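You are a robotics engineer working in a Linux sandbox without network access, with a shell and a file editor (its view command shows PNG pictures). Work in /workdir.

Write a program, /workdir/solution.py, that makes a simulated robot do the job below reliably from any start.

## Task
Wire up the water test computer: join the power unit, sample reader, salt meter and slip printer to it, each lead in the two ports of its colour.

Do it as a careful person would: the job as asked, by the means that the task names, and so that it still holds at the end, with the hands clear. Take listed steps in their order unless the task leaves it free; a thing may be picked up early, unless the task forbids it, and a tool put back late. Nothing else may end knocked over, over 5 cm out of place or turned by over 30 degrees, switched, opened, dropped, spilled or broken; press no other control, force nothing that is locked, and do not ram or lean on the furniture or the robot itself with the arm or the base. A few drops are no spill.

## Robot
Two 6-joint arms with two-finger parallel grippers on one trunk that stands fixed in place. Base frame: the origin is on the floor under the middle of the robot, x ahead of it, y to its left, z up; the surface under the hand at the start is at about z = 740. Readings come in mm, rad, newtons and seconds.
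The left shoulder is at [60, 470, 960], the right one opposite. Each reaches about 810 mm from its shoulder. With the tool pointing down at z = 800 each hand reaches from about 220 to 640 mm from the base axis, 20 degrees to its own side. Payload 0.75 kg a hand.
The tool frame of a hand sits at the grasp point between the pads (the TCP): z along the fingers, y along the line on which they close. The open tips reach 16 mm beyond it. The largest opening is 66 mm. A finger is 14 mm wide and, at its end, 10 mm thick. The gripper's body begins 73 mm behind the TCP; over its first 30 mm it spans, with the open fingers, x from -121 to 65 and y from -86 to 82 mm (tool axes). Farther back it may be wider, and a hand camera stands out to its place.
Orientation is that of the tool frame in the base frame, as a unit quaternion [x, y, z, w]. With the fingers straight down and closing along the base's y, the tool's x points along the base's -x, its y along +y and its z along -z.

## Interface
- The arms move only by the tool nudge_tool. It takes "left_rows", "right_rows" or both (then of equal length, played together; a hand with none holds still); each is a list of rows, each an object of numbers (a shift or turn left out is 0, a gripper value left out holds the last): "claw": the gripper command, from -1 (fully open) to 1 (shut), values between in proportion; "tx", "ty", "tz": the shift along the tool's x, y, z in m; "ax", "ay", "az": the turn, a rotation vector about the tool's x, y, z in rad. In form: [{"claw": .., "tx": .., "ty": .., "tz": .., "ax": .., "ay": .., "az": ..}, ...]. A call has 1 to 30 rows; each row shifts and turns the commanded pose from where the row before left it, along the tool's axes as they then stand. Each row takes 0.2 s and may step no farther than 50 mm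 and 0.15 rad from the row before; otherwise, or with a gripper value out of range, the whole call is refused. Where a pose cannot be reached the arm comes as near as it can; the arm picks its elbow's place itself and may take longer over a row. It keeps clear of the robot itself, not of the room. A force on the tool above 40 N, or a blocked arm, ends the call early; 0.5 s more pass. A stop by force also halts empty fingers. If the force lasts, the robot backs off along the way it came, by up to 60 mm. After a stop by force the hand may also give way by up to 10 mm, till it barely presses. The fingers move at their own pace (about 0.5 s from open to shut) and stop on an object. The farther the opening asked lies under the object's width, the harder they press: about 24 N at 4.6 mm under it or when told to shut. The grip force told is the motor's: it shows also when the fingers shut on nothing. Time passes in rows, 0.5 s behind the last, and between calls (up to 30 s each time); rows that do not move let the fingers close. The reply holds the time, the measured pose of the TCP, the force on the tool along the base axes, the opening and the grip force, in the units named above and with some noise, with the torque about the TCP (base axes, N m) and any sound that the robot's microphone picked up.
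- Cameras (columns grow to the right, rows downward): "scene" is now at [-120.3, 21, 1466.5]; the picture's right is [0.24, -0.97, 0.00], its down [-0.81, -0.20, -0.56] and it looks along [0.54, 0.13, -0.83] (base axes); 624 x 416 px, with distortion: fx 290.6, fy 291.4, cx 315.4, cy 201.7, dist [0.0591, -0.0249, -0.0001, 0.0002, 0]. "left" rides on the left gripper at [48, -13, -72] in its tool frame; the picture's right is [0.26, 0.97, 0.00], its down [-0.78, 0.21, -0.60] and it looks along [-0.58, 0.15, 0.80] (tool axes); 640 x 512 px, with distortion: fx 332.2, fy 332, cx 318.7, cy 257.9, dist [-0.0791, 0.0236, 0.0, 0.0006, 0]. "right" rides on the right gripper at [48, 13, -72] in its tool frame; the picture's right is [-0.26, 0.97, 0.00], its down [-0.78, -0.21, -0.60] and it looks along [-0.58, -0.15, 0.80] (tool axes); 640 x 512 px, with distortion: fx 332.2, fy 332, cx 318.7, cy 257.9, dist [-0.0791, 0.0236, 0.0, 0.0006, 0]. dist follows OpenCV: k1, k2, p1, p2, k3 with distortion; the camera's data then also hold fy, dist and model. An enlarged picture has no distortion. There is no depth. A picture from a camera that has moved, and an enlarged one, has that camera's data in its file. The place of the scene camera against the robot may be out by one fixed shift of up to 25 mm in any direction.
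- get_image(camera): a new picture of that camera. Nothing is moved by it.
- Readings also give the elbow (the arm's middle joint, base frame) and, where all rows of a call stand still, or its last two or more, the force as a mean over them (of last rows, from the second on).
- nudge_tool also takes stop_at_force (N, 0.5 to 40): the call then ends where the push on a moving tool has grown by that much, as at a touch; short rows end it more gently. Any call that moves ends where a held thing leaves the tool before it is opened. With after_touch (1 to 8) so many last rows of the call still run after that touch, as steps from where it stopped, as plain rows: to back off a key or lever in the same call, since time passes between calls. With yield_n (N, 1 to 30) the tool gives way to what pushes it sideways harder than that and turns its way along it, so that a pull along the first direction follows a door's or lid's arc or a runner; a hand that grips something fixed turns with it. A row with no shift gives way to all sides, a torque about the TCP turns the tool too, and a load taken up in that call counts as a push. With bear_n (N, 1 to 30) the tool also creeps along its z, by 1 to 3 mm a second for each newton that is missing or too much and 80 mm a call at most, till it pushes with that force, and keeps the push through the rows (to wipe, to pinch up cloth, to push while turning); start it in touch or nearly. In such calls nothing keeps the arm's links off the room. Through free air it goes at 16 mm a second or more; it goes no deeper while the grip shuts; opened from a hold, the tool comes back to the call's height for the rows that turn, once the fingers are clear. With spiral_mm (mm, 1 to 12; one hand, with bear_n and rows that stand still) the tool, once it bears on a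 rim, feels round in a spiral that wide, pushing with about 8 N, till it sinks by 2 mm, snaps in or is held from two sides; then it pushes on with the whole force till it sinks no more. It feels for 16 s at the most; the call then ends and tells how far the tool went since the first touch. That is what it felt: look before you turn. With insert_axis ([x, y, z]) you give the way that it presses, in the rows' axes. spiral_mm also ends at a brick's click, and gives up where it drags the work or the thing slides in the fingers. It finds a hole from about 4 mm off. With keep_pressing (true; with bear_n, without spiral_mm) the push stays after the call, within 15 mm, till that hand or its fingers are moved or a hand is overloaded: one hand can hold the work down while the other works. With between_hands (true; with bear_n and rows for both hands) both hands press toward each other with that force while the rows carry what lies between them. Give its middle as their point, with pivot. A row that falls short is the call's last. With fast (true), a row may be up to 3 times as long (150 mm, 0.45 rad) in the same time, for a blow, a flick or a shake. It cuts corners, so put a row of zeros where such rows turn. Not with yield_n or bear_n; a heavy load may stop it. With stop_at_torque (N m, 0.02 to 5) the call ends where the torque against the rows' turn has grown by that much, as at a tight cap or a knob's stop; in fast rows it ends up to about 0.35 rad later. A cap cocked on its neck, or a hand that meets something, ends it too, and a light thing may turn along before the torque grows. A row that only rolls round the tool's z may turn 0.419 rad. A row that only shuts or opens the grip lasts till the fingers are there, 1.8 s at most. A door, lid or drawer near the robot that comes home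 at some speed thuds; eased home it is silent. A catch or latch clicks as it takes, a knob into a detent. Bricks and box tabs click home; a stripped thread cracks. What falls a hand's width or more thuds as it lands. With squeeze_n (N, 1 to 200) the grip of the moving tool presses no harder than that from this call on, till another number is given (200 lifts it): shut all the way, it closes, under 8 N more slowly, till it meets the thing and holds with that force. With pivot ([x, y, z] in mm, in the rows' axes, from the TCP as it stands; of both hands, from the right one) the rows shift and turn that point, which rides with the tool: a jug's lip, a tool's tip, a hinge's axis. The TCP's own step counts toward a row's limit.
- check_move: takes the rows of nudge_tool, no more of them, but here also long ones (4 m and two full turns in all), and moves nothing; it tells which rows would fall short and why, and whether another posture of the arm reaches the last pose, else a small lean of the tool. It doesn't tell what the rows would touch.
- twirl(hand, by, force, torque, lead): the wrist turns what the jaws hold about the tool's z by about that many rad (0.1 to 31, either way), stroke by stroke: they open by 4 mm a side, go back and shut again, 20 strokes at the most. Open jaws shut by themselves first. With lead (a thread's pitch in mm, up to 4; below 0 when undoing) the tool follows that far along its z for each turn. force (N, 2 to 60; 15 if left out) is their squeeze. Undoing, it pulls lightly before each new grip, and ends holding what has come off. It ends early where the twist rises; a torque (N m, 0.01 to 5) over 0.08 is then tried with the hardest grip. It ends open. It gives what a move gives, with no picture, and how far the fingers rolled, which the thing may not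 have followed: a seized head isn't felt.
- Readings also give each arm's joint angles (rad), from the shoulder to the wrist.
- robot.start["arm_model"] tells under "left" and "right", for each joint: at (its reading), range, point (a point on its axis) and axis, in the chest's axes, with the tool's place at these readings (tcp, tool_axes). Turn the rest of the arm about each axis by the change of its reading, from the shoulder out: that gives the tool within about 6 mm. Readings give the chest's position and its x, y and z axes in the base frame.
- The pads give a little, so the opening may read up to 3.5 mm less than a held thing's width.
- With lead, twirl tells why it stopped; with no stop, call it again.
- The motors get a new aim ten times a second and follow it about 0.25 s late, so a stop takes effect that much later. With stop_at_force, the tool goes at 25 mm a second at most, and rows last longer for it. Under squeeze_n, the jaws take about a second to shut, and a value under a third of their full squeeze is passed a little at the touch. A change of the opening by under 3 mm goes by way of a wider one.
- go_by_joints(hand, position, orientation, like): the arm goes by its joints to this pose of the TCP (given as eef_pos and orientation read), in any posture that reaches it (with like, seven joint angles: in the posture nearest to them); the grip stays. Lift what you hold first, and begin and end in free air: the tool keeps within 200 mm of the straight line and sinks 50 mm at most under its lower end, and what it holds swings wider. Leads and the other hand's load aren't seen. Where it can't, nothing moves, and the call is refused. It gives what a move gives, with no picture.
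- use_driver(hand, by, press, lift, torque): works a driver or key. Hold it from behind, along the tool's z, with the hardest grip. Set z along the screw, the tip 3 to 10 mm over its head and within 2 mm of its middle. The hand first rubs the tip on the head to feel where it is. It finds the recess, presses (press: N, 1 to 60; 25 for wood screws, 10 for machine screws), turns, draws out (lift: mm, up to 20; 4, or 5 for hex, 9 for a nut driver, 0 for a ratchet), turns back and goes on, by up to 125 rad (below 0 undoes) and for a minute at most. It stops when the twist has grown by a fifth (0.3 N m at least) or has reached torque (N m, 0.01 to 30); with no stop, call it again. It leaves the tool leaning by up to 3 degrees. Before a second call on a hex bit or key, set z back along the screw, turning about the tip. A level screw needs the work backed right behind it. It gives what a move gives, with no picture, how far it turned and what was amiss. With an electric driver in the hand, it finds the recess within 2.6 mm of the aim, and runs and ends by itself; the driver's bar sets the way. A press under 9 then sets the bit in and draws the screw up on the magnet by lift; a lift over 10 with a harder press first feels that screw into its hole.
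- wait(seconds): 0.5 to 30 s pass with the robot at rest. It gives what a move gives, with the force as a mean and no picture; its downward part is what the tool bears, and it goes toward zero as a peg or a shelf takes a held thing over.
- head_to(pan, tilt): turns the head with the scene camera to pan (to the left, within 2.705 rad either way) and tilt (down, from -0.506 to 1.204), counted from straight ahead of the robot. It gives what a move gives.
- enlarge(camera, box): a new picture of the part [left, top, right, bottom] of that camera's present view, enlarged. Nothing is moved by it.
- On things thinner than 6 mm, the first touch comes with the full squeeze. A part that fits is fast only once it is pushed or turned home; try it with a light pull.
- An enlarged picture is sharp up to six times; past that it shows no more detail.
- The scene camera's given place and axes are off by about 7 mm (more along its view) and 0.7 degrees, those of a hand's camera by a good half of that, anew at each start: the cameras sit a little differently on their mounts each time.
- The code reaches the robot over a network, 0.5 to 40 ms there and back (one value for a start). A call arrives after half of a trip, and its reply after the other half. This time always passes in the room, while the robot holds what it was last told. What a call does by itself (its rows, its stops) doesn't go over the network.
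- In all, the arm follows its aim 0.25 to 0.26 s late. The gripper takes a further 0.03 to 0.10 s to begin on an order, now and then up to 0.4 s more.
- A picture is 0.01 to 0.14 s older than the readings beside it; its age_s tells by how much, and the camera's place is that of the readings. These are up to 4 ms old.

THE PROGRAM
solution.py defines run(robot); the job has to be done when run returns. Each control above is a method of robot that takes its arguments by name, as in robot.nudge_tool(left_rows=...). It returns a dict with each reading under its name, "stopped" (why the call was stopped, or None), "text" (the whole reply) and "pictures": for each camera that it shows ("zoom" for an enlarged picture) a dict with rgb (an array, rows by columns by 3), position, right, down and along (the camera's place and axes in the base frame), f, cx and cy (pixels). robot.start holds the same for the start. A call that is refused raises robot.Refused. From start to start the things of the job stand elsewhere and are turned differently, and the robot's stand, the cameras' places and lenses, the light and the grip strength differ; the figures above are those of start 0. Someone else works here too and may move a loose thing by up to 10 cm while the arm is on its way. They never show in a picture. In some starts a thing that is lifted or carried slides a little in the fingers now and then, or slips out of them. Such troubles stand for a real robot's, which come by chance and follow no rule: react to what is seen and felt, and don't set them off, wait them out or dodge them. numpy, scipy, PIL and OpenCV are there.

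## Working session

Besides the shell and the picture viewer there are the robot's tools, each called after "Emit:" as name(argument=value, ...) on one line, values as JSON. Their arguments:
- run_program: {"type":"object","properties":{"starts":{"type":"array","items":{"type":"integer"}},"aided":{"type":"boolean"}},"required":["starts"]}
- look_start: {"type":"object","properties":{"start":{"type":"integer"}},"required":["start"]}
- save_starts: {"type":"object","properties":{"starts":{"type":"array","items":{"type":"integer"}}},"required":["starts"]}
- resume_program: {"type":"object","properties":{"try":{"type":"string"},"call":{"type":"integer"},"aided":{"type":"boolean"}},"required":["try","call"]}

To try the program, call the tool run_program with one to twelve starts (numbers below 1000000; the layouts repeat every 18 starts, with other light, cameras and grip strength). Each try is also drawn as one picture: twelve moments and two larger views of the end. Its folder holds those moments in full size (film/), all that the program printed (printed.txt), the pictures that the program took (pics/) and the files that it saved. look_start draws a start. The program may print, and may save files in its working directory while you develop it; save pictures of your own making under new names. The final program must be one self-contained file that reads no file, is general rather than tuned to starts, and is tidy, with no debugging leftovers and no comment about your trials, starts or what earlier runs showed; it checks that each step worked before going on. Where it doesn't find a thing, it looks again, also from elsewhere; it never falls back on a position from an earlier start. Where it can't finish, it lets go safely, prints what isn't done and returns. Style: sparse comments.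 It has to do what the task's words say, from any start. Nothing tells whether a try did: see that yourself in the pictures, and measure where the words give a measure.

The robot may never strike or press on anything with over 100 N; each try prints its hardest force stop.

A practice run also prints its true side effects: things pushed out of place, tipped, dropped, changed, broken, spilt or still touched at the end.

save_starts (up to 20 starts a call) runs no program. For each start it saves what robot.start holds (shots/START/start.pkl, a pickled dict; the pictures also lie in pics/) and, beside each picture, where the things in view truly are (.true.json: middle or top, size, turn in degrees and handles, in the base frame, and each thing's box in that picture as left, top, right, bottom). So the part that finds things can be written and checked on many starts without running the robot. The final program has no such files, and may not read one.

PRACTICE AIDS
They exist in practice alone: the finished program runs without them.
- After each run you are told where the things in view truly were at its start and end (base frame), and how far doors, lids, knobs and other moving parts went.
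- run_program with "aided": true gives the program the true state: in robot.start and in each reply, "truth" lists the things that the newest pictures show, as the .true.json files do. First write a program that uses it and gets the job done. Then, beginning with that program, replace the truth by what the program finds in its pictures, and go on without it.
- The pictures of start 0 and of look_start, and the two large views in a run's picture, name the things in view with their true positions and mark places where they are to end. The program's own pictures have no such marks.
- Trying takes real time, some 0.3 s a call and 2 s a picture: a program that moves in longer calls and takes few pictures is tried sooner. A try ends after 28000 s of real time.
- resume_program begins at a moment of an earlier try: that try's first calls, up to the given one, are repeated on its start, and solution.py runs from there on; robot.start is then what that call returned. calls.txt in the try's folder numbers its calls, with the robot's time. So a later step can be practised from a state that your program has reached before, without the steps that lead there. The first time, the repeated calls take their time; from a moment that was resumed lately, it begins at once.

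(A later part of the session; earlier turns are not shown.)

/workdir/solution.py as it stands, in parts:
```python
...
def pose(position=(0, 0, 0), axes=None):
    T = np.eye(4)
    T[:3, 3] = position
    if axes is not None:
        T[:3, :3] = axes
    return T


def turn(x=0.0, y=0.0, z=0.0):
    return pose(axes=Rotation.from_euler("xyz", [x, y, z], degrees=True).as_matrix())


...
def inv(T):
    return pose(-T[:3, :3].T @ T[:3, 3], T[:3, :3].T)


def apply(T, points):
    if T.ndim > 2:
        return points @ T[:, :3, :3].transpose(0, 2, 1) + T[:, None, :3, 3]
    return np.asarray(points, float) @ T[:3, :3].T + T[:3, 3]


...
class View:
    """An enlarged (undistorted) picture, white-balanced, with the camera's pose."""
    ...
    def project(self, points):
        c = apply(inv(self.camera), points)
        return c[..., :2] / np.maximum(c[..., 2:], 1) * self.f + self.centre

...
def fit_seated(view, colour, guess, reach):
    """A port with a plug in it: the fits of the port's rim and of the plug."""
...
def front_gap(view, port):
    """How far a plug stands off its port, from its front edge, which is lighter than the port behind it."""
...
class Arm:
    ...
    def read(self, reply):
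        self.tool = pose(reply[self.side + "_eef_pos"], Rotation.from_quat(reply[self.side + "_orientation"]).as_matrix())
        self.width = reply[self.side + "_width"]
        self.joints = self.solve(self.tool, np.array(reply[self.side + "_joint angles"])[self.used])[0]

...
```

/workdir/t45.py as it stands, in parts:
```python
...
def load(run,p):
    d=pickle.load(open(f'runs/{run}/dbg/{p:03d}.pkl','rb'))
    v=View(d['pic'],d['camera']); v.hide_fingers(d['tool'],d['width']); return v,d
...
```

Emit:
run_program(starts=[318,319,320,321,322,323,324,325,331,335])

```text
start 318: the program ran to its end; ended at 528 s after 413 calls; force stops 0; side effects: none; picture: runs/052_start318/film.png
truly, at the start (base frame, mm): blue lead middle [219.0, 164.0, 741.0]; blue plug middle [339.0, 241.0, 747.0], turned -90.0 degrees; blue plug middle [338.0, 87.0, 747.0], turned -90.0 degrees; black lead middle [296.0, 118.0, 743.0]; black plug middle [440.0, 115.0, 747.0], turned -124.0 degrees; black plug middle [351.0, -12.0, 747.0], turned -122.0 degrees; yellow lead middle [290.0, -139.0, 744.0]; yellow plug middle [427.0, -95.0, 747.0], turned -104.0 degrees; yellow plug middle [389.0, -244.0, 747.0], turned -104.0 degrees; red lead middle [308.0, -279.0, 743.0]; red plug middle [415.0, -180.0, 747.0], turned -80.0 degrees; red plug middle [441.0, -331.0, 747.0], turned -80.0 degrees; sample reader middle [600.0, 195.0, 791.0], turned -90.0 degrees; test computer middle [599.0, -49.0, 877.0], turned -88.0 degrees; power unit middle [591.0, 356.0, 783.0], turned -80.0 degrees
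truly, at the end (base frame, mm): blue lead middle [409.0, 56.0, 757.0]; blue plug middle [510.0, 195.0, 780.0], turned -90.0 degrees; blue plug middle [510.0, -83.0, 780.0], turned -89.0 degrees; black lead middle [406.0, 182.0, 758.0]; black plug middle [502.0, 340.0, 781.0], turned -79.0 degrees; black plug middle [505.0, 41.0, 780.0], turned -88.0 degrees; yellow lead middle [411.0, -287.0, 760.0]; yellow plug middle [515.0, -146.0, 780.0], turned -86.0 degrees; yellow plug middle [516.0, -426.0, 780.0], turned -90.0 degrees; red lead middle [396.0, -146.0, 757.0]; red plug middle [510.0, -21.0, 780.0], turned -88.0 degrees; red plug middle [503.0, -264.0, 780.0], turned -91.0 degrees; reagent tablet box middle [350.0, 640.0, 748.0], turned 7.0 degrees; slip printer middle [605.0, -426.0, 805.0], turned -90.0 degrees; white mailer right inner wall middle [369.0, 757.0, 741.0], turned to 0.0 degrees (shut 90.0, open 0.0); power unit middle [592.0, 356.0, 783.0], turned -80.0 degrees
truly, parts that move: white mailer right inner wall turns from 90 (shut) to 0 (open) degrees: 0 at the start, 0 to 0 on the way, 0 at the end
All four leads are plugged in.

start 319: the program ran to its end; ended at 670 s after 505 calls; force stops 0; side effects: none; picture: runs/052_start319/film.png
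truly, at the start (base frame, mm): blue lead middle [249.0, 338.0, 743.0]; blue plug middle [368.0, 417.0, 747.0], turned -89.0 degrees; blue plug middle [370.0, 263.0, 747.0], turned -89.0 degrees; black lead middle [253.0, 119.0, 744.0]; black plug middle [402.0, 142.0, 747.0], turned -113.0 degrees; black plug middle [326.0, 7.0, 747.0], turned -112.0 degrees; yellow lead middle [237.0, 53.0, 743.0]; yellow plug middle [379.0, 81.0, 747.0], turned -110.0 degrees; yellow plug middle [324.0, -63.0, 747.0], turned -111.0 degrees; red lead middle [280.0, -157.0, 743.0]; red plug middle [420.0, -119.0, 747.0], turned -107.0 degrees; red plug middle [375.0, -266.0, 747.0], turned -107.0 degrees; test computer middle [551.0, 6.0, 877.0], turned -89.0 degrees; sample reader middle [541.0, 236.0, 791.0], turned -91.0 degrees; power unit middle [551.0, 399.0, 783.0], turned -93.0 degrees; salt meter middle [547.0, -206.0, 780.0], turned -90.0 degrees
truly, at the end (base frame, mm): blue lead middle [351.0, 106.0, 757.0]; blue plug middle [450.0, 238.0, 780.0], turned -91.0 degrees; blue plug middle [461.0, -26.0, 780.0], turned -90.0 degrees; black lead middle [365.0, 251.0, 761.0]; black plug middle [460.0, 403.0, 781.0], turned -93.0 degrees; black plug middle [460.0, 98.0, 780.0], turned -90.0 degrees; yellow lead middle [363.0, -232.0, 759.0]; yellow plug middle [464.0, -88.0, 780.0], turned -89.0 degrees; yellow plug middle [466.0, -376.0, 780.0], turned -90.0 degrees; red lead middle [350.0, -88.0, 758.0]; red plug middle [463.0, 35.0, 780.0], turned -89.0 degrees; red plug middle [459.0, -206.0, 780.0], turned -90.0 degrees; reagent tablet box middle [300.0, 690.0, 748.0], turned 7.0 degrees; power unit middle [551.0, 399.0, 783.0], turned -93.0 degrees; slip printer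 middle [555.0, -376.0, 805.0], turned -90.0 degrees; sample reader middle [541.0, 236.0, 791.0], turned -91.0 degrees
truly, parts that move: white mailer right inner wall turns from 90 (shut) to 0 (open) degrees: 0 at the start, 0 to 0 on the way, 0 at the end
All four leads are plugged in.

start 320: the program ran to its end; ended at 632 s after 498 calls; force stops 0; side effects: none; picture: runs/052_start320/film.png
truly, at the start (base frame, mm): blue lead middle [302.0, 380.0, 743.0]; blue plug middle [406.0, 479.0, 747.0], turned -79.0 degrees; blue plug middle [435.0, 327.0, 747.0], turned -79.0 degrees; black lead middle [268.0, 113.0, 744.0]; black plug middle [391.0, 185.0, 747.0], turned -91.0 degrees; black plug middle [386.0, 31.0, 747.0], turned -95.0 degrees; yellow lead middle [323.0, 18.0, 743.0]; yellow plug middle [442.0, 100.0, 747.0], turned -88.0 degrees; yellow plug middle [449.0, -54.0, 747.0], turned -87.0 degrees; red lead middle [308.0, -292.0, 743.0]; red plug middle [378.0, -165.0, 747.0], turned -61.0 degrees; red plug middle [453.0, -300.0, 747.0], turned -61.0 degrees; salt meter middle [590.0, -124.0, 780.0], turned -89.0 degrees; test computer middle [597.0, 102.0, 877.0], turned -93.0 degrees; sample reader middle [600.0, 347.0, 791.0], turned -86.0 degrees; slip printer middle [605.0, -276.0, 805.0], turned -90.0 degrees
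truly, at the end (base frame, mm): blue lead middle [402.0, 210.0, 757.0]; blue plug middle [510.0, 340.0, 780.0], turned -85.0 degrees; blue plug middle [505.0, 76.0, 780.0], turned -93.0 degrees; black lead middle [410.0, 344.0, 759.0]; black plug middle [508.0, 497.0, 780.0], turned -80.0 degrees; black plug middle [512.0, 201.0, 780.0], turned -94.0 degrees; yellow lead middle [409.0, -131.0, 758.0]; yellow plug middle [503.0, 14.0, 780.0], turned -91.0 degrees; yellow plug middle [517.0, -276.0, 780.0], turned -90.0 degrees; red lead middle [401.0, 6.0, 758.0]; red plug middle [511.0, 138.0, 780.0], turned -93.0 degrees; red plug middle [504.0, -128.0, 780.0], turned -88.0 degrees; power unit middle [597.0, 512.0, 783.0], turned -80.0 degrees; sample reader middle [600.0, 347.0, 791.0], turned -86.0 degrees; reagent tablet box middle [350.0, 790.0, 748.0], turned 7.0 degrees; slip printer middle [605.0, -276.0, 805.0], turned -90.0 degrees
truly, parts that move: white mailer right inner wall turns from 90 (shut) to 0 (open) degrees: 0 at the start, 0 to 0 on the way, 0 at the end
All four leads are plugged in.

start 321: the program ran to its end; ended at 655 s after 491 calls; force stops 0; side effects: none; picture: runs/052_start321/film.png
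truly, at the start (base frame, mm): blue lead middle [248.0, 426.0, 742.0]; blue plug middle [376.0, 490.0, 747.0], turned -96.0 degrees; blue plug middle [360.0, 337.0, 747.0], turned -96.0 degrees; black lead middle [336.0, 28.0, 743.0]; black plug middle [414.0, 151.0, 747.0], turned -66.0 degrees; black plug middle [475.0, 10.0, 747.0], turned -67.0 degrees; yellow lead middle [285.0, 17.0, 744.0]; yellow plug middle [422.0, 68.0, 747.0], turned -100.0 degrees; yellow plug middle [390.0, -77.0, 747.0], turned -99.0 degrees; red lead middle [332.0, -165.0, 743.0]; red plug middle [468.0, -116.0, 747.0], turned -102.0 degrees; red plug middle [436.0, -266.0, 747.0], turned -102.0 degrees; sample reader middle [600.0, 328.0, 791.0], turned -93.0 degrees; salt meter middle [605.0, -122.0, 780.0], turned -90.0 degrees; power unit middle [588.0, 478.0, 783.0], turned -87.0 degrees; test computer middle [597.0, 96.0, 877.0], turned -90.0 degrees
truly, at the end (base frame, mm): blue lead middle [403.0, 205.0, 757.0]; blue plug middle [510.0, 332.0, 780.0], turned -92.0 degrees; blue plug middle [505.0, 67.0, 780.0], turned -92.0 degrees; black lead middle [401.0, 330.0, 758.0]; black plug middle [498.0, 473.0, 780.0], turned -87.0 degrees; black plug middle [507.0, 191.0, 780.0], turned -92.0 degrees; yellow lead middle [402.0, -126.0, 758.0]; yellow plug middle [505.0, 5.0, 780.0], turned -91.0 degrees; yellow plug middle [509.0, -268.0, 780.0], turned -97.0 degrees; red lead middle [404.0, 2.0, 757.0]; red plug middle [508.0, 129.0, 780.0], turned -92.0 degrees; red plug middle [518.0, -123.0, 780.0], turned -90.0 degrees; power unit middle [588.0, 478.0, 783.0], turned -87.0 degrees; reagent tablet box middle [350.0, 790.0, 748.0], turned 7.0 degrees; sample reader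 middle [600.0, 328.0, 791.0], turned -93.0 degrees; slip printer middle [598.0, -278.0, 805.0], turned -96.0 degrees
truly, parts that move: white mailer right inner wall turns from 90 (shut) to 0 (open) degrees: 0 at the start, 0 to 0 on the way, 0 at the end
All four leads are plugged in.

start 322: the program ran to its end; ended at 528 s after 421 calls; force stops 0; side effects: none; picture: runs/052_start322/film.png
truly, at the start (base frame, mm): blue lead middle [272.0, 288.0, 744.0]; blue plug middle [414.0, 303.0, 747.0], turned -117.0 degrees; blue plug middle [346.0, 166.0, 747.0], turned -117.0 degrees; black lead middle [298.0, 159.0, 743.0]; black plug middle [422.0, 230.0, 747.0], turned -93.0 degrees; black plug middle [415.0, 76.0, 747.0], turned -93.0 degrees; yellow lead middle [304.0, -41.0, 743.0]; yellow plug middle [435.0, 20.0, 747.0], turned -97.0 degrees; yellow plug middle [416.0, -133.0, 747.0], turned -97.0 degrees; red lead middle [264.0, -333.0, 743.0]; red plug middle [336.0, -208.0, 747.0], turned -62.0 degrees; red plug middle [408.0, -344.0, 747.0], turned -62.0 degrees; test computer middle [580.0, 53.0, 877.0], turned -88.0 degrees; sample reader middle [605.0, 288.0, 791.0], turned -90.0 degrees; power unit middle [588.0, 465.0, 783.0], turned -79.0 degrees; salt meter middle [605.0, -172.0, 780.0], turned -90.0 degrees
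truly, at the end (base frame, mm): blue lead middle [399.0, 158.0, 756.0]; blue plug middle [514.0, 288.0, 780.0], turned -90.0 degrees; blue plug middle [491.0, 19.0, 779.0], turned -89.0 degrees; black lead middle [397.0, 290.0, 757.0]; black plug middle [500.0, 447.0, 780.0], turned -78.0 degrees; black plug middle [487.0, 143.0, 780.0], turned -89.0 degrees; yellow lead middle [400.0, -191.0, 758.0]; yellow plug middle [495.0, -43.0, 780.0], turned -88.0 degrees; yellow plug middle [506.0, -334.0, 780.0], turned -88.0 degrees; red lead middle [395.0, -54.0, 758.0]; red plug middle [491.0, 81.0, 780.0], turned -88.0 degrees; red plug middle [517.0, -172.0, 780.0], turned -90.0 degrees; reagent tablet box middle [350.0, 740.0, 748.0], turned 7.0 degrees; power unit middle [588.0, 465.0, 783.0], turned -79.0 degrees; slip printer middle [595.0, -330.0, 805.0], turned -88.0 degrees; sample reader middle [605.0, 288.0, 791.0], turned -90.0 degrees
Trouble: the red plug sits badly in the fingers.
All four leads are plugged in.

start 323: the program ran to its end; ended at 528 s after 413 calls; force stops 0; side effects: none; picture: runs/052_start323/film.png
truly, at the start (base frame, mm): blue lead middle [276.0, 392.0, 743.0]; blue plug middle [380.0, 490.0, 747.0], turned -79.0 degrees; blue plug middle [409.0, 339.0, 747.0], turned -79.0 degrees; black lead middle [306.0, 218.0, 743.0]; black plug middle [434.0, 283.0, 747.0], turned -95.0 degrees; black plug middle [419.0, 130.0, 747.0], turned -95.0 degrees; yellow lead middle [290.0, 29.0, 744.0]; yellow plug middle [433.0, 69.0, 747.0], turned -106.0 degrees; yellow plug middle [380.0, -84.0, 748.0], turned -106.0 degrees; red lead middle [329.0, -127.0, 743.0]; red plug middle [467.0, -79.0, 747.0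], turned -104.0 degrees; red plug middle [430.0, -228.0, 747.0], turned -104.0 degrees; salt meter middle [595.0, -122.0, 780.0], turned -90.0 degrees; test computer middle [600.0, 109.0, 877.0], turned -90.0 degrees; slip printer middle [596.0, -284.0, 805.0], turned -98.0 degrees; sample reader middle [578.0, 352.0, 791.0], turned -88.0 degrees
truly, at the end (base frame, mm): blue lead middle [395.0, 212.0, 756.0]; blue plug middle [487.0, 349.0, 780.0], turned -87.0 degrees; blue plug middle [510.0, 79.0, 780.0], turned -91.0 degrees; black lead middle [411.0, 354.0, 762.0]; black plug middle [506.0, 504.0, 780.0], turned -92.0 degrees; black plug middle [510.0, 204.0, 780.0], turned -91.0 degrees; yellow lead middle [407.0, -121.0, 758.0]; yellow plug middle [511.0, 17.0, 780.0], turned -89.0 degrees; yellow plug middle [508.0, -271.0, 780.0], turned -98.0 degrees; red lead middle [406.0, 7.0, 758.0]; red plug middle [513.0, 141.0, 780.0], turned -90.0 degrees; red plug middle [512.0, -126.0, 780.0], turned -89.0 degrees; power unit middle [596.0, 501.0, 783.0], turned -92.0 degrees; sample reader middle [578.0, 352.0, 791.0], turned -88.0 degrees; reagent tablet box middle [350.0, 790.0, 748.0], turned 7.0 degrees; slip printer middle [596.0, -284.0, 805.0], turned -98.0 degrees
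All four leads are plugged in.

start 324: the program ran to its end; ended at 591 s after 455 calls; force stops 0; side effects: none; picture: runs/052_start324/film.png
truly, at the start (base frame, mm): blue lead middle [258.0, 400.0, 743.0]; blue plug middle [399.0, 420.0, 747.0], turned -115.0 degrees; blue plug middle [335.0, 280.0, 747.0], turned -115.0 degrees; black lead middle [325.0, 88.0, 743.0]; black plug middle [395.0, 211.0, 747.0], turned -60.0 degrees; black plug middle [469.0, 77.0, 747.0], turned -66.0 degrees; yellow lead middle [286.0, 43.0, 744.0]; yellow plug middle [386.0, 149.0, 747.0], turned -75.0 degrees; yellow plug middle [424.0, -1.0, 747.0], turned -76.0 degrees; red lead middle [306.0, -227.0, 743.0]; red plug middle [431.0, -154.0, 747.0], turned -92.0 degrees; red plug middle [426.0, -308.0, 747.0], turned -92.0 degrees; sample reader middle [578.0, 295.0, 791.0], turned -90.0 degrees; test computer middle [605.0, 50.0, 877.0], turned -90.0 degrees; power unit middle [575.0, 454.0, 783.0], turned -83.0 degrees
truly, at the end (base frame, mm): blue lead middle [399.0, 155.0, 756.0]; blue plug middle [488.0, 295.0, 780.0], turned -90.0 degrees; blue plug middle [514.0, 19.0, 780.0], turned -90.0 degrees; black lead middle [403.0, 285.0, 760.0]; black plug middle [486.0, 443.0, 780.0], turned -83.0 degrees; black plug middle [515.0, 143.0, 780.0], turned -91.0 degrees; yellow lead middle [411.0, -182.0, 758.0]; yellow plug middle [516.0, -43.0, 780.0], turned -89.0 degrees; yellow plug middle [512.0, -321.0, 781.0], turned -87.0 degrees; red lead middle [408.0, -48.0, 758.0]; red plug middle [517.0, 81.0, 780.0], turned -90.0 degrees; red plug middle [517.0, -172.0, 780.0], turned -90.0 degrees; power unit middle [575.0, 454.0, 783.0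], turned -83.0 degrees; reagent tablet box middle [350.0, 740.0, 748.0], turned 7.0 degrees; sample reader middle [578.0, 295.0, 791.0], turned -90.0 degrees; slip printer middle [601.0, -317.0, 805.0], turned -87.0 degrees
All four leads are plugged in.

start 325: the program ran to its end; ended at 1058 s after 788 calls; force stops 0; side effects: none; picture: runs/052_start325/film.png
truly, at the start (base frame, mm): blue lead middle [264.0, 435.0, 743.0]; blue plug middle [396.0, 491.0, 747.0], turned -100.0 degrees; blue plug middle [370.0, 339.0, 747.0], turned -100.0 degrees; black lead middle [285.0, 62.0, 744.0]; black plug middle [391.0, 155.0, 747.0], turned -82.0 degrees; black plug middle [418.0, 4.0, 747.0], turned -82.0 degrees; yellow lead middle [256.0, 14.0, 743.0]; yellow plug middle [397.0, 51.0, 747.0], turned -107.0 degrees; yellow plug middle [349.0, -96.0, 747.0], turned -108.0 degrees; red lead middle [287.0, -207.0, 743.0]; red plug middle [415.0, -139.0, 747.0], turned -94.0 degrees; red plug middle [403.0, -293.0, 747.0], turned -94.0 degrees; sample reader middle [549.0, 330.0, 791.0], turned -91.0 degrees; power unit middle [536.0, 469.0, 783.0], turned -93.0 degrees; test computer middle [546.0, 98.0, 877.0], turned -92.0 degrees; salt meter middle [550.0, -128.0, 780.0], turned -94.0 degrees
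truly, at the end (base frame, mm): blue lead middle [352.0, 204.0, 757.0]; blue plug middle [458.0, 331.0, 780.0], turned -90.0 degrees; blue plug middle [455.0, 69.0, 780.0], turned -92.0 degrees; black lead middle [351.0, 328.0, 759.0]; black plug middle [446.0, 473.0, 781.0], turned -92.0 degrees; black plug middle [459.0, 193.0, 780.0], turned -92.0 degrees; yellow lead middle [356.0, -130.0, 758.0]; yellow plug middle [455.0, 7.0, 780.0], turned -91.0 degrees; yellow plug middle [455.0, -283.0, 780.0], turned -92.0 degrees; red lead middle [351.0, 3.0, 758.0]; red plug middle [459.0, 131.0, 780.0], turned -91.0 degrees; red plug middle [463.0, -121.0, 780.0], turned -94.0 degrees; power unit middle [536.0, 469.0, 783.0], turned -93.0 degrees; sample reader middle [549.0, 330.0, 791.0], turned -91.0 degrees; slip printer middle [544.0, -286.0, 805.0], turned -92.0 degrees; reagent tablet box middle [300.0, 790.0, 748.0], turned 7.0 degrees
Trouble: the plug did not snap into the yellow port of the slip printer.
All four leads are plugged in.

start 331: the program ran to its end; ended at 623 s after 484 calls; force stops 2, the hardest at 40 N; side effects: none; picture: runs/052_start331/film.png
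truly, at the start (base frame, mm): blue lead middle [254.0, 195.0, 743.0]; blue plug middle [367.0, 282.0, 747.0], turned -85.0 degrees; blue plug middle [380.0, 129.0, 747.0], turned -85.0 degrees; black lead middle [173.0, 86.0, 744.0]; black plug middle [294.0, 154.0, 748.0], turned -96.0 degrees; black plug middle [291.0, -2.0, 747.0], turned -97.0 degrees; yellow lead middle [220.0, 39.0, 743.0]; yellow plug middle [364.0, 28.0, 747.0], turned -126.0 degrees; yellow plug middle [272.0, -95.0, 747.0], turned -127.0 degrees; red lead middle [118.0, -272.0, 739.0]; red plug middle [249.0, -212.0, 747.0], turned -97.0 degrees; red plug middle [230.0, -364.0, 747.0], turned -97.0 degrees; test computer middle [505.0, 0.0, 877.0], turned -90.0 degrees; salt meter middle [490.0, -231.0, 780.0], turned -95.0 degrees; slip printer middle [496.0, -382.0, 805.0], turned -93.0 degrees; sample reader middle [492.0, 248.0, 791.0], turned -87.0 degrees
truly, at the end (base frame, mm): blue lead middle [305.0, 104.0, 756.0]; blue plug middle [401.0, 242.0, 780.0], turned -87.0 degrees; blue plug middle [415.0, -31.0, 780.0], turned -91.0 degrees; black lead middle [315.0, 239.0, 759.0]; black plug middle [404.0, 397.0, 780.0], turned -88.0 degrees; black plug middle [415.0, 93.0, 779.0], turned -90.0 degrees; yellow lead middle [309.0, -234.0, 759.0]; yellow plug middle [416.0, -94.0, 780.0], turned -88.0 degrees; yellow plug middle [408.0, -378.0, 780.0], turned -93.0 degrees; red lead middle [301.0, -94.0, 757.0]; red plug middle [417.0, 31.0, 780.0], turned -90.0 degrees; red plug middle [403.0, -223.0, 780.0], turned -95.0 degrees; slip printer middle [496.0, -382.0, 805.0], turned -93.0 degrees; power unit middle [494.0, 398.0, 783.0], turned -90.0 degrees; reagent tablet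 box middle [250.0, 690.0, 748.0], turned 7.0 degrees; sample reader middle [492.0, 248.0, 791.0], turned -87.0 degrees
Trouble: the plug slipped out of the fingers.
Trouble: the red plug lies otherwise than it seemed.
All four leads are plugged in.

start 335: the program ran to its end; ended at 601 s after 458 calls; force stops 2, the hardest at 40 N; side effects: none; picture: runs/052_start335/film.png
truly, at the start (base frame, mm): blue lead middle [246.0, 404.0, 742.0]; blue plug middle [388.0, 411.0, 747.0], turned -120.0 degrees; blue plug middle [311.0, 277.0, 747.0], turned -120.0 degrees; black lead middle [280.0, 181.0, 743.0]; black plug middle [412.0, 237.0, 747.0], turned -99.0 degrees; black plug middle [386.0, 85.0, 747.0], turned -99.0 degrees; yellow lead middle [317.0, -36.0, 743.0]; yellow plug middle [454.0, 8.0, 747.0], turned -104.0 degrees; yellow plug middle [416.0, -141.0, 747.0], turned -104.0 degrees; red lead middle [325.0, -314.0, 743.0]; red plug middle [439.0, -225.0, 747.0], turned -84.0 degrees; red plug middle [455.0, -378.0, 747.0], turned -84.0 degrees; salt meter middle [605.0, -172.0, 780.0], turned -90.0 degrees; test computer middle [584.0, 52.0, 877.0], turned -91.0 degrees; slip printer middle [603.0, -311.0, 805.0], turned -91.0 degrees
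truly, at the end (base frame, mm): blue lead middle [390.0, 151.0, 758.0]; blue plug middle [504.0, 275.0, 780.0], turned -81.0 degrees; blue plug middle [493.0, 23.0, 780.0], turned -92.0 degrees; black lead middle [406.0, 296.0, 759.0]; black plug middle [515.0, 439.0, 781.0], turned -90.0 degrees; black plug middle [495.0, 146.0, 780.0], turned -92.0 degrees; yellow lead middle [399.0, -176.0, 757.0]; yellow plug middle [494.0, -40.0, 780.0], turned -90.0 degrees; yellow plug middle [515.0, -310.0, 780.0], turned -91.0 degrees; red lead middle [399.0, -47.0, 757.0]; red plug middle [496.0, 84.0, 780.0], turned -91.0 degrees; red plug middle [518.0, -171.0, 780.0], turned -90.0 degrees; reagent tablet box middle [350.0, 740.0, 748.0], turned 7.0 degrees; power unit middle [605.0, 440.0, 783.0], turned -90.0 degrees; slip printer middle [603.0, -311.0, 805.0], turned -91.0 degrees; sample reader middle [594.0, 289.0, 791.0], turned -81.0 degrees
Trouble: the right arm was stopped: stopped in row 3 (right hand): the force on the tool passed its limit at 40 N (the readings are from after the stop); the commanded pose is now the measured one.
All four leads are plugged in.
```

```bash
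cd /workdir; cmp solution.py runs/052_start335/solution.py && echo same; ls runs/052_start318/film; cat > t52.py <<'E'
import glob,cv2,numpy as np,json
from PIL import Image
exec(open('solution.py').read())
ims=[]
for d in sorted(glob.glob('runs/052_start*')):
    f=sorted(glob.glob(d+'/film/*.*g'))
    f=[x for x in f if cv2.imread(x).shape[:2]==(416,624)][-1]
    im=cv2.resize(cv2.imread(f)[60:270,60:600],None,fx=1.3,fy=1.3,interpolation=cv2.INTER_CUBIC)
    im=(255*(im/255)**0.8).astype(np.uint8); cv2.putText(im,d[-3:]+' '+f.split('/')[-1],(4,16),0,.55,(0,255,255),2); ims.append(im)
cv2.imwrite('v/m.png',np.vstack([np.hstack(ims[i:i+2]) for i in range(0,10,2)]))
# true end places: device (x, y, turn) and its plug; distance along the device's own axis
D={318:[((600,195,-90),'b',(510,195)),((592,356,-80),'k',(502,340)),((605,-426,-90),'y',(516,-426))],
319:[((541,236,-91),'b',(450,238)),((551,399,-93),'k',(460,403)),((555,-376,-90),'y',(466,-376)),((547,-206,-90),'r',(459,-206))],
320:[((600,347,-86),'b',(510,340)),((597,512,-80),'k',(508,497)),((605,-276,-90),'y',(517,-276)),((590,-124,-89),'r',(504,-128))],
321:[((600,328,-93),'b',(510,332)),((588,478,-87),'k',(498,473)),((598,-278,-96),'y',(509,-268)),((605,-122,-90),'r',(518,-123))],
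322:[((605,288,-90),'b',(514,288)),((588,465,-79),'k',(500,447)),((595,-330,-88),'y',(506,-334)),((605,-172,-90),'r',(517,-172))],
323:[((578,352,-88),'b',(487,349)),((596,501,-92),'k',(506,504)),((596,-284,-98),'y',(508,-271)),((595,-122,-90),'r',(512,-126))],
324:[((578,295,-90),'b',(488,295)),((575,454,-83),'k',(486,443)),((601,-317,-87),'y',(512,-321)),((605,-172,-90),'r',(517,-172))],
325:[((549,330,-91),'b',(458,331)),((536,469,-93),'k',(446,473)),((544,-286,-92),'y',(455,-283)),((550,-128,-94),'r',(463,-121))],
331:[((492,248,-87),'b',(401,242)),((494,398,-90),'k',(404,397)),((496,-382,-93),'y',(408,-378)),((490,-231,-95),'r',(403,-223))],
335:[((594,289,-81),'b',(504,275)),((605,440,-90),'k',(515,439)),((603,-311,-91),'y',(515,-310)),((605,-172,-90),'r',(518,-171))]}
C={318:((599,-49,-88),(505,41),(510,-21),(510,-83),(515,-146)),319:((551,6,-89),(460,98),(463,35),(461,-26),(464,-88)),320:((597,102,-93),(512,201),(511,138),(505,76),(503,14)),
321:((597,96,-90),(507,191),(508,129),(505,67),(505,5)),322:((580,53,-88),(487,143),(491,81),(491,19),(495,-43)),323:((600,109,-90),(510,204),(513,141),(510,79),(511,17)),
324:((605,50,-90),(515,143),(517,81),(514,19),(516,-43)),325:((546,98,-92),(459,193),(459,131),(455,69),(455,7)),331:((505,0,-90),(415,93),(417,31),(415,-31),(416,-94)),335:((584,52,-91),(495,146),(496,84),(493,23),(494,-40))}
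N=dict(k=90,r=88,b=90.5,y=88.5)
g=lambda d,c,p:(d[0]-p[0])*np.cos(np.radians(d[2]+90))+(d[1]-p[1])*np.sin(np.radians(d[2]+90))-N[c]
for s in D: print(s,'devices',' '.join('%s%+.1f'%(c,g(d,c,p)) for d,c,p in D[s]),'| computer',' '.join('%s%+.1f'%(c,g(C[s][0],c,p)) for c,p in zip('krby',C[s][1:])))
E
python3 t52.py
```

```text
same
00_0s.png
01_30s.png
02_49s.png
03_78s.png
04_103s.png
05_131s.png
06_174s.png
07_217s.png
08_273s.png
09_342s.png
10_430s.png
11_528s.pngTraceback (most recent call last):
  File "/workdir/t52.py", line 7, in <module>
    f=[x for x in f if cv2.imread(x).shape[:2]==(416,624)][-1]
      ~~~~~~~~~~~~~~~~~~~~~~~~~~~~~~~~~~~~~~~~~~~~~~~~~~~~^^^^
IndexError: list index out of range
```

View /workdir/v/m.png

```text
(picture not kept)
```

```bash
cd /workdir; python3 - <<'E'
s=open('t52.py').read()
s=s.replace("f=[x for x in f if cv2.imread(x).shape[:2]==(416,624)][-1]","f=f[-1]").replace("cv2.imread(f)[60:270,60:600]","cv2.resize(cv2.imread(f),(624,416))[60:270,60:600]")
open('t52.py','w').write(s)
E
python3 t52.py
```

```text
318 devices b-0.5 k+1.4 y+0.5 | computer k+0.8 r-0.0 b-0.4 y-1.2
319 devices b+0.5 k+1.1 y+0.5 r+0.0 | computer k-0.6 r-0.5 b+0.0 y+0.1
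320 devices b-0.2 k+0.3 y-0.5 r-1.9 | computer k+0.1 r-0.2 b+0.0 y+0.8
321 devices b-0.4 k+0.1 y+1.1 r-1.0 | computer k+0.0 r+1.0 b+1.5 y+3.5
322 devices b+0.5 k-0.2 y+0.6 r+0.0 | computer k-0.2 r-0.0 b-0.4 y-0.2
323 devices b+0.5 k+0.0 y+0.5 r-5.0 | computer k+0.0 r-1.0 b-0.5 y+0.5
324 devices b-0.5 k-0.3 y+0.6 r+0.0 | computer k+0.0 r+0.0 b+0.5 y+0.5
325 devices b+0.5 k+0.1 y+0.6 r-0.7 | computer k+0.3 r+0.1 b-0.6 y-0.7
331 devices b+0.7 k+0.0 y-0.4 r-0.6 | computer k+0.0 r+0.0 b-0.5 y+0.5
335 devices b+0.6 k+0.0 y-0.5 r-1.0 | computer k+0.6 r+0.5 b-0.0 y-0.1
```

View /workdir/v/m.png

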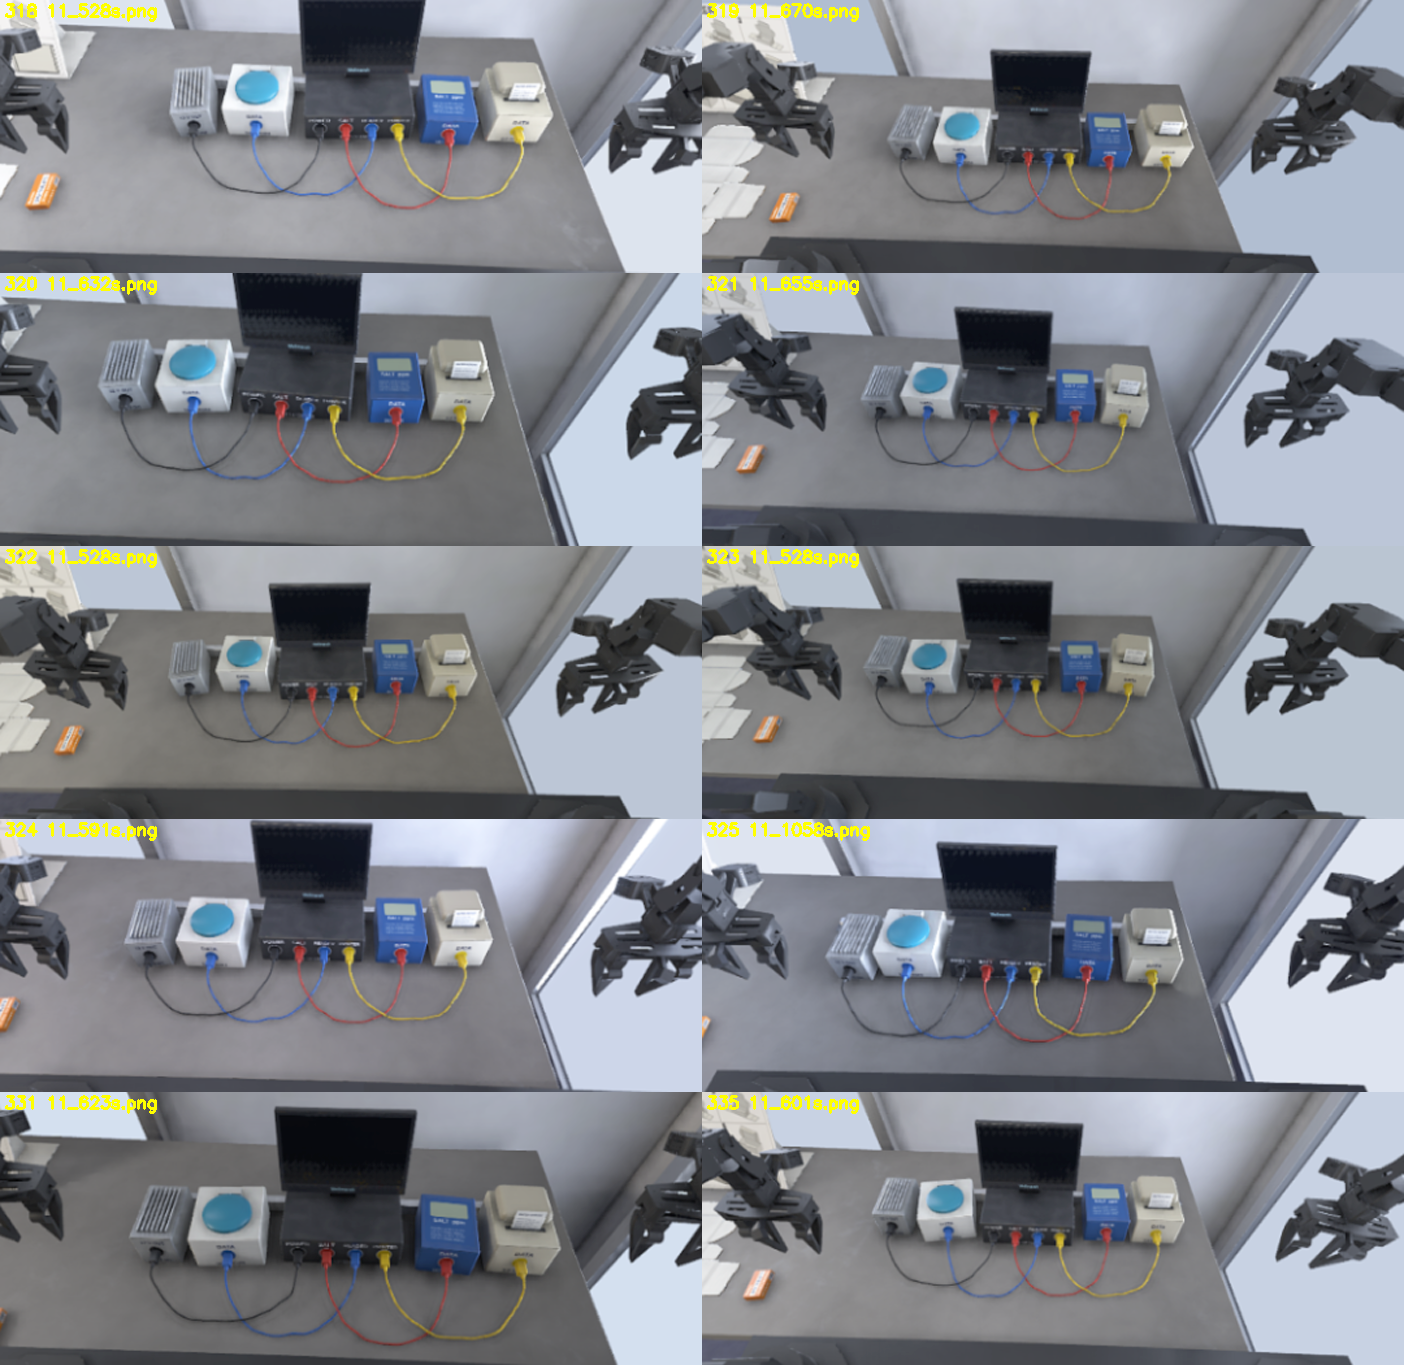

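```bash
cd /workdir; cat > t53.py <<'E'
import json,glob
from PIL import Image
exec(open('solution.py').read())
ims=[]
for run,c,at,yaw in (('321','yellow',(520,5,780),-1),('321','blue',(520,66,780),-2),('323','red',(527,-126,780),1),('325','yellow',(470,-284,780),-2)):
    best=None
    for f in sorted(glob.glob(f'runs/052_start{run}/pics/*_zoom.json'))[-16:]:
        p=json.load(open(f))
        if p['position'][2]<1200 and abs(p['position'][1]-at[1])<33 and p['position'][2]>845:
            p['rgb']=np.array(Image.open(f[:-4]+'png').convert('RGB')); v=View(p)
            rim,fit=max((fit_seated(v,c,pose(at)@turn(z=yaw),r) for r in (10,25)),key=lambda x:x[0].support)
            if rim.support>0.8: best=f,p,v,rim,fit
    if best:
        f,p,v,rim,fit=best; print(run,c,f[-13:],'gap',round(front_gap(v,rim.pose),2),round(-(inv(rim.pose)@fit.pose)[0,3]-15,2))
        q=v.project(apply(rim.pose,[-8,0,0])).astype(int); ims.append(np.pad(p['rgb'][...,::-1],((160,160),(160,160),(0,0)))[q[1]:q[1]+320,q[0]:q[0]+320])
cv2.imwrite('v/m.png',np.hstack(ims))
E
python3 t53.py
```

```text
321 yellow 517_zoom.json gap 0.5 0.02
321 blue 519_zoom.json gap 0.6 -0.22
323 red 451_zoom.json gap 0.5 -0.7
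325 yellow 839_zoom.json gap 0.3 -0.08
```

View /workdir/v/m.png

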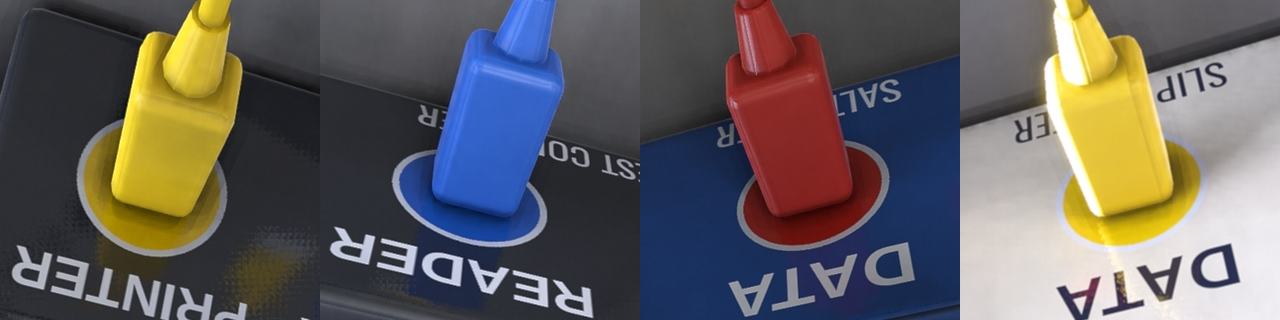

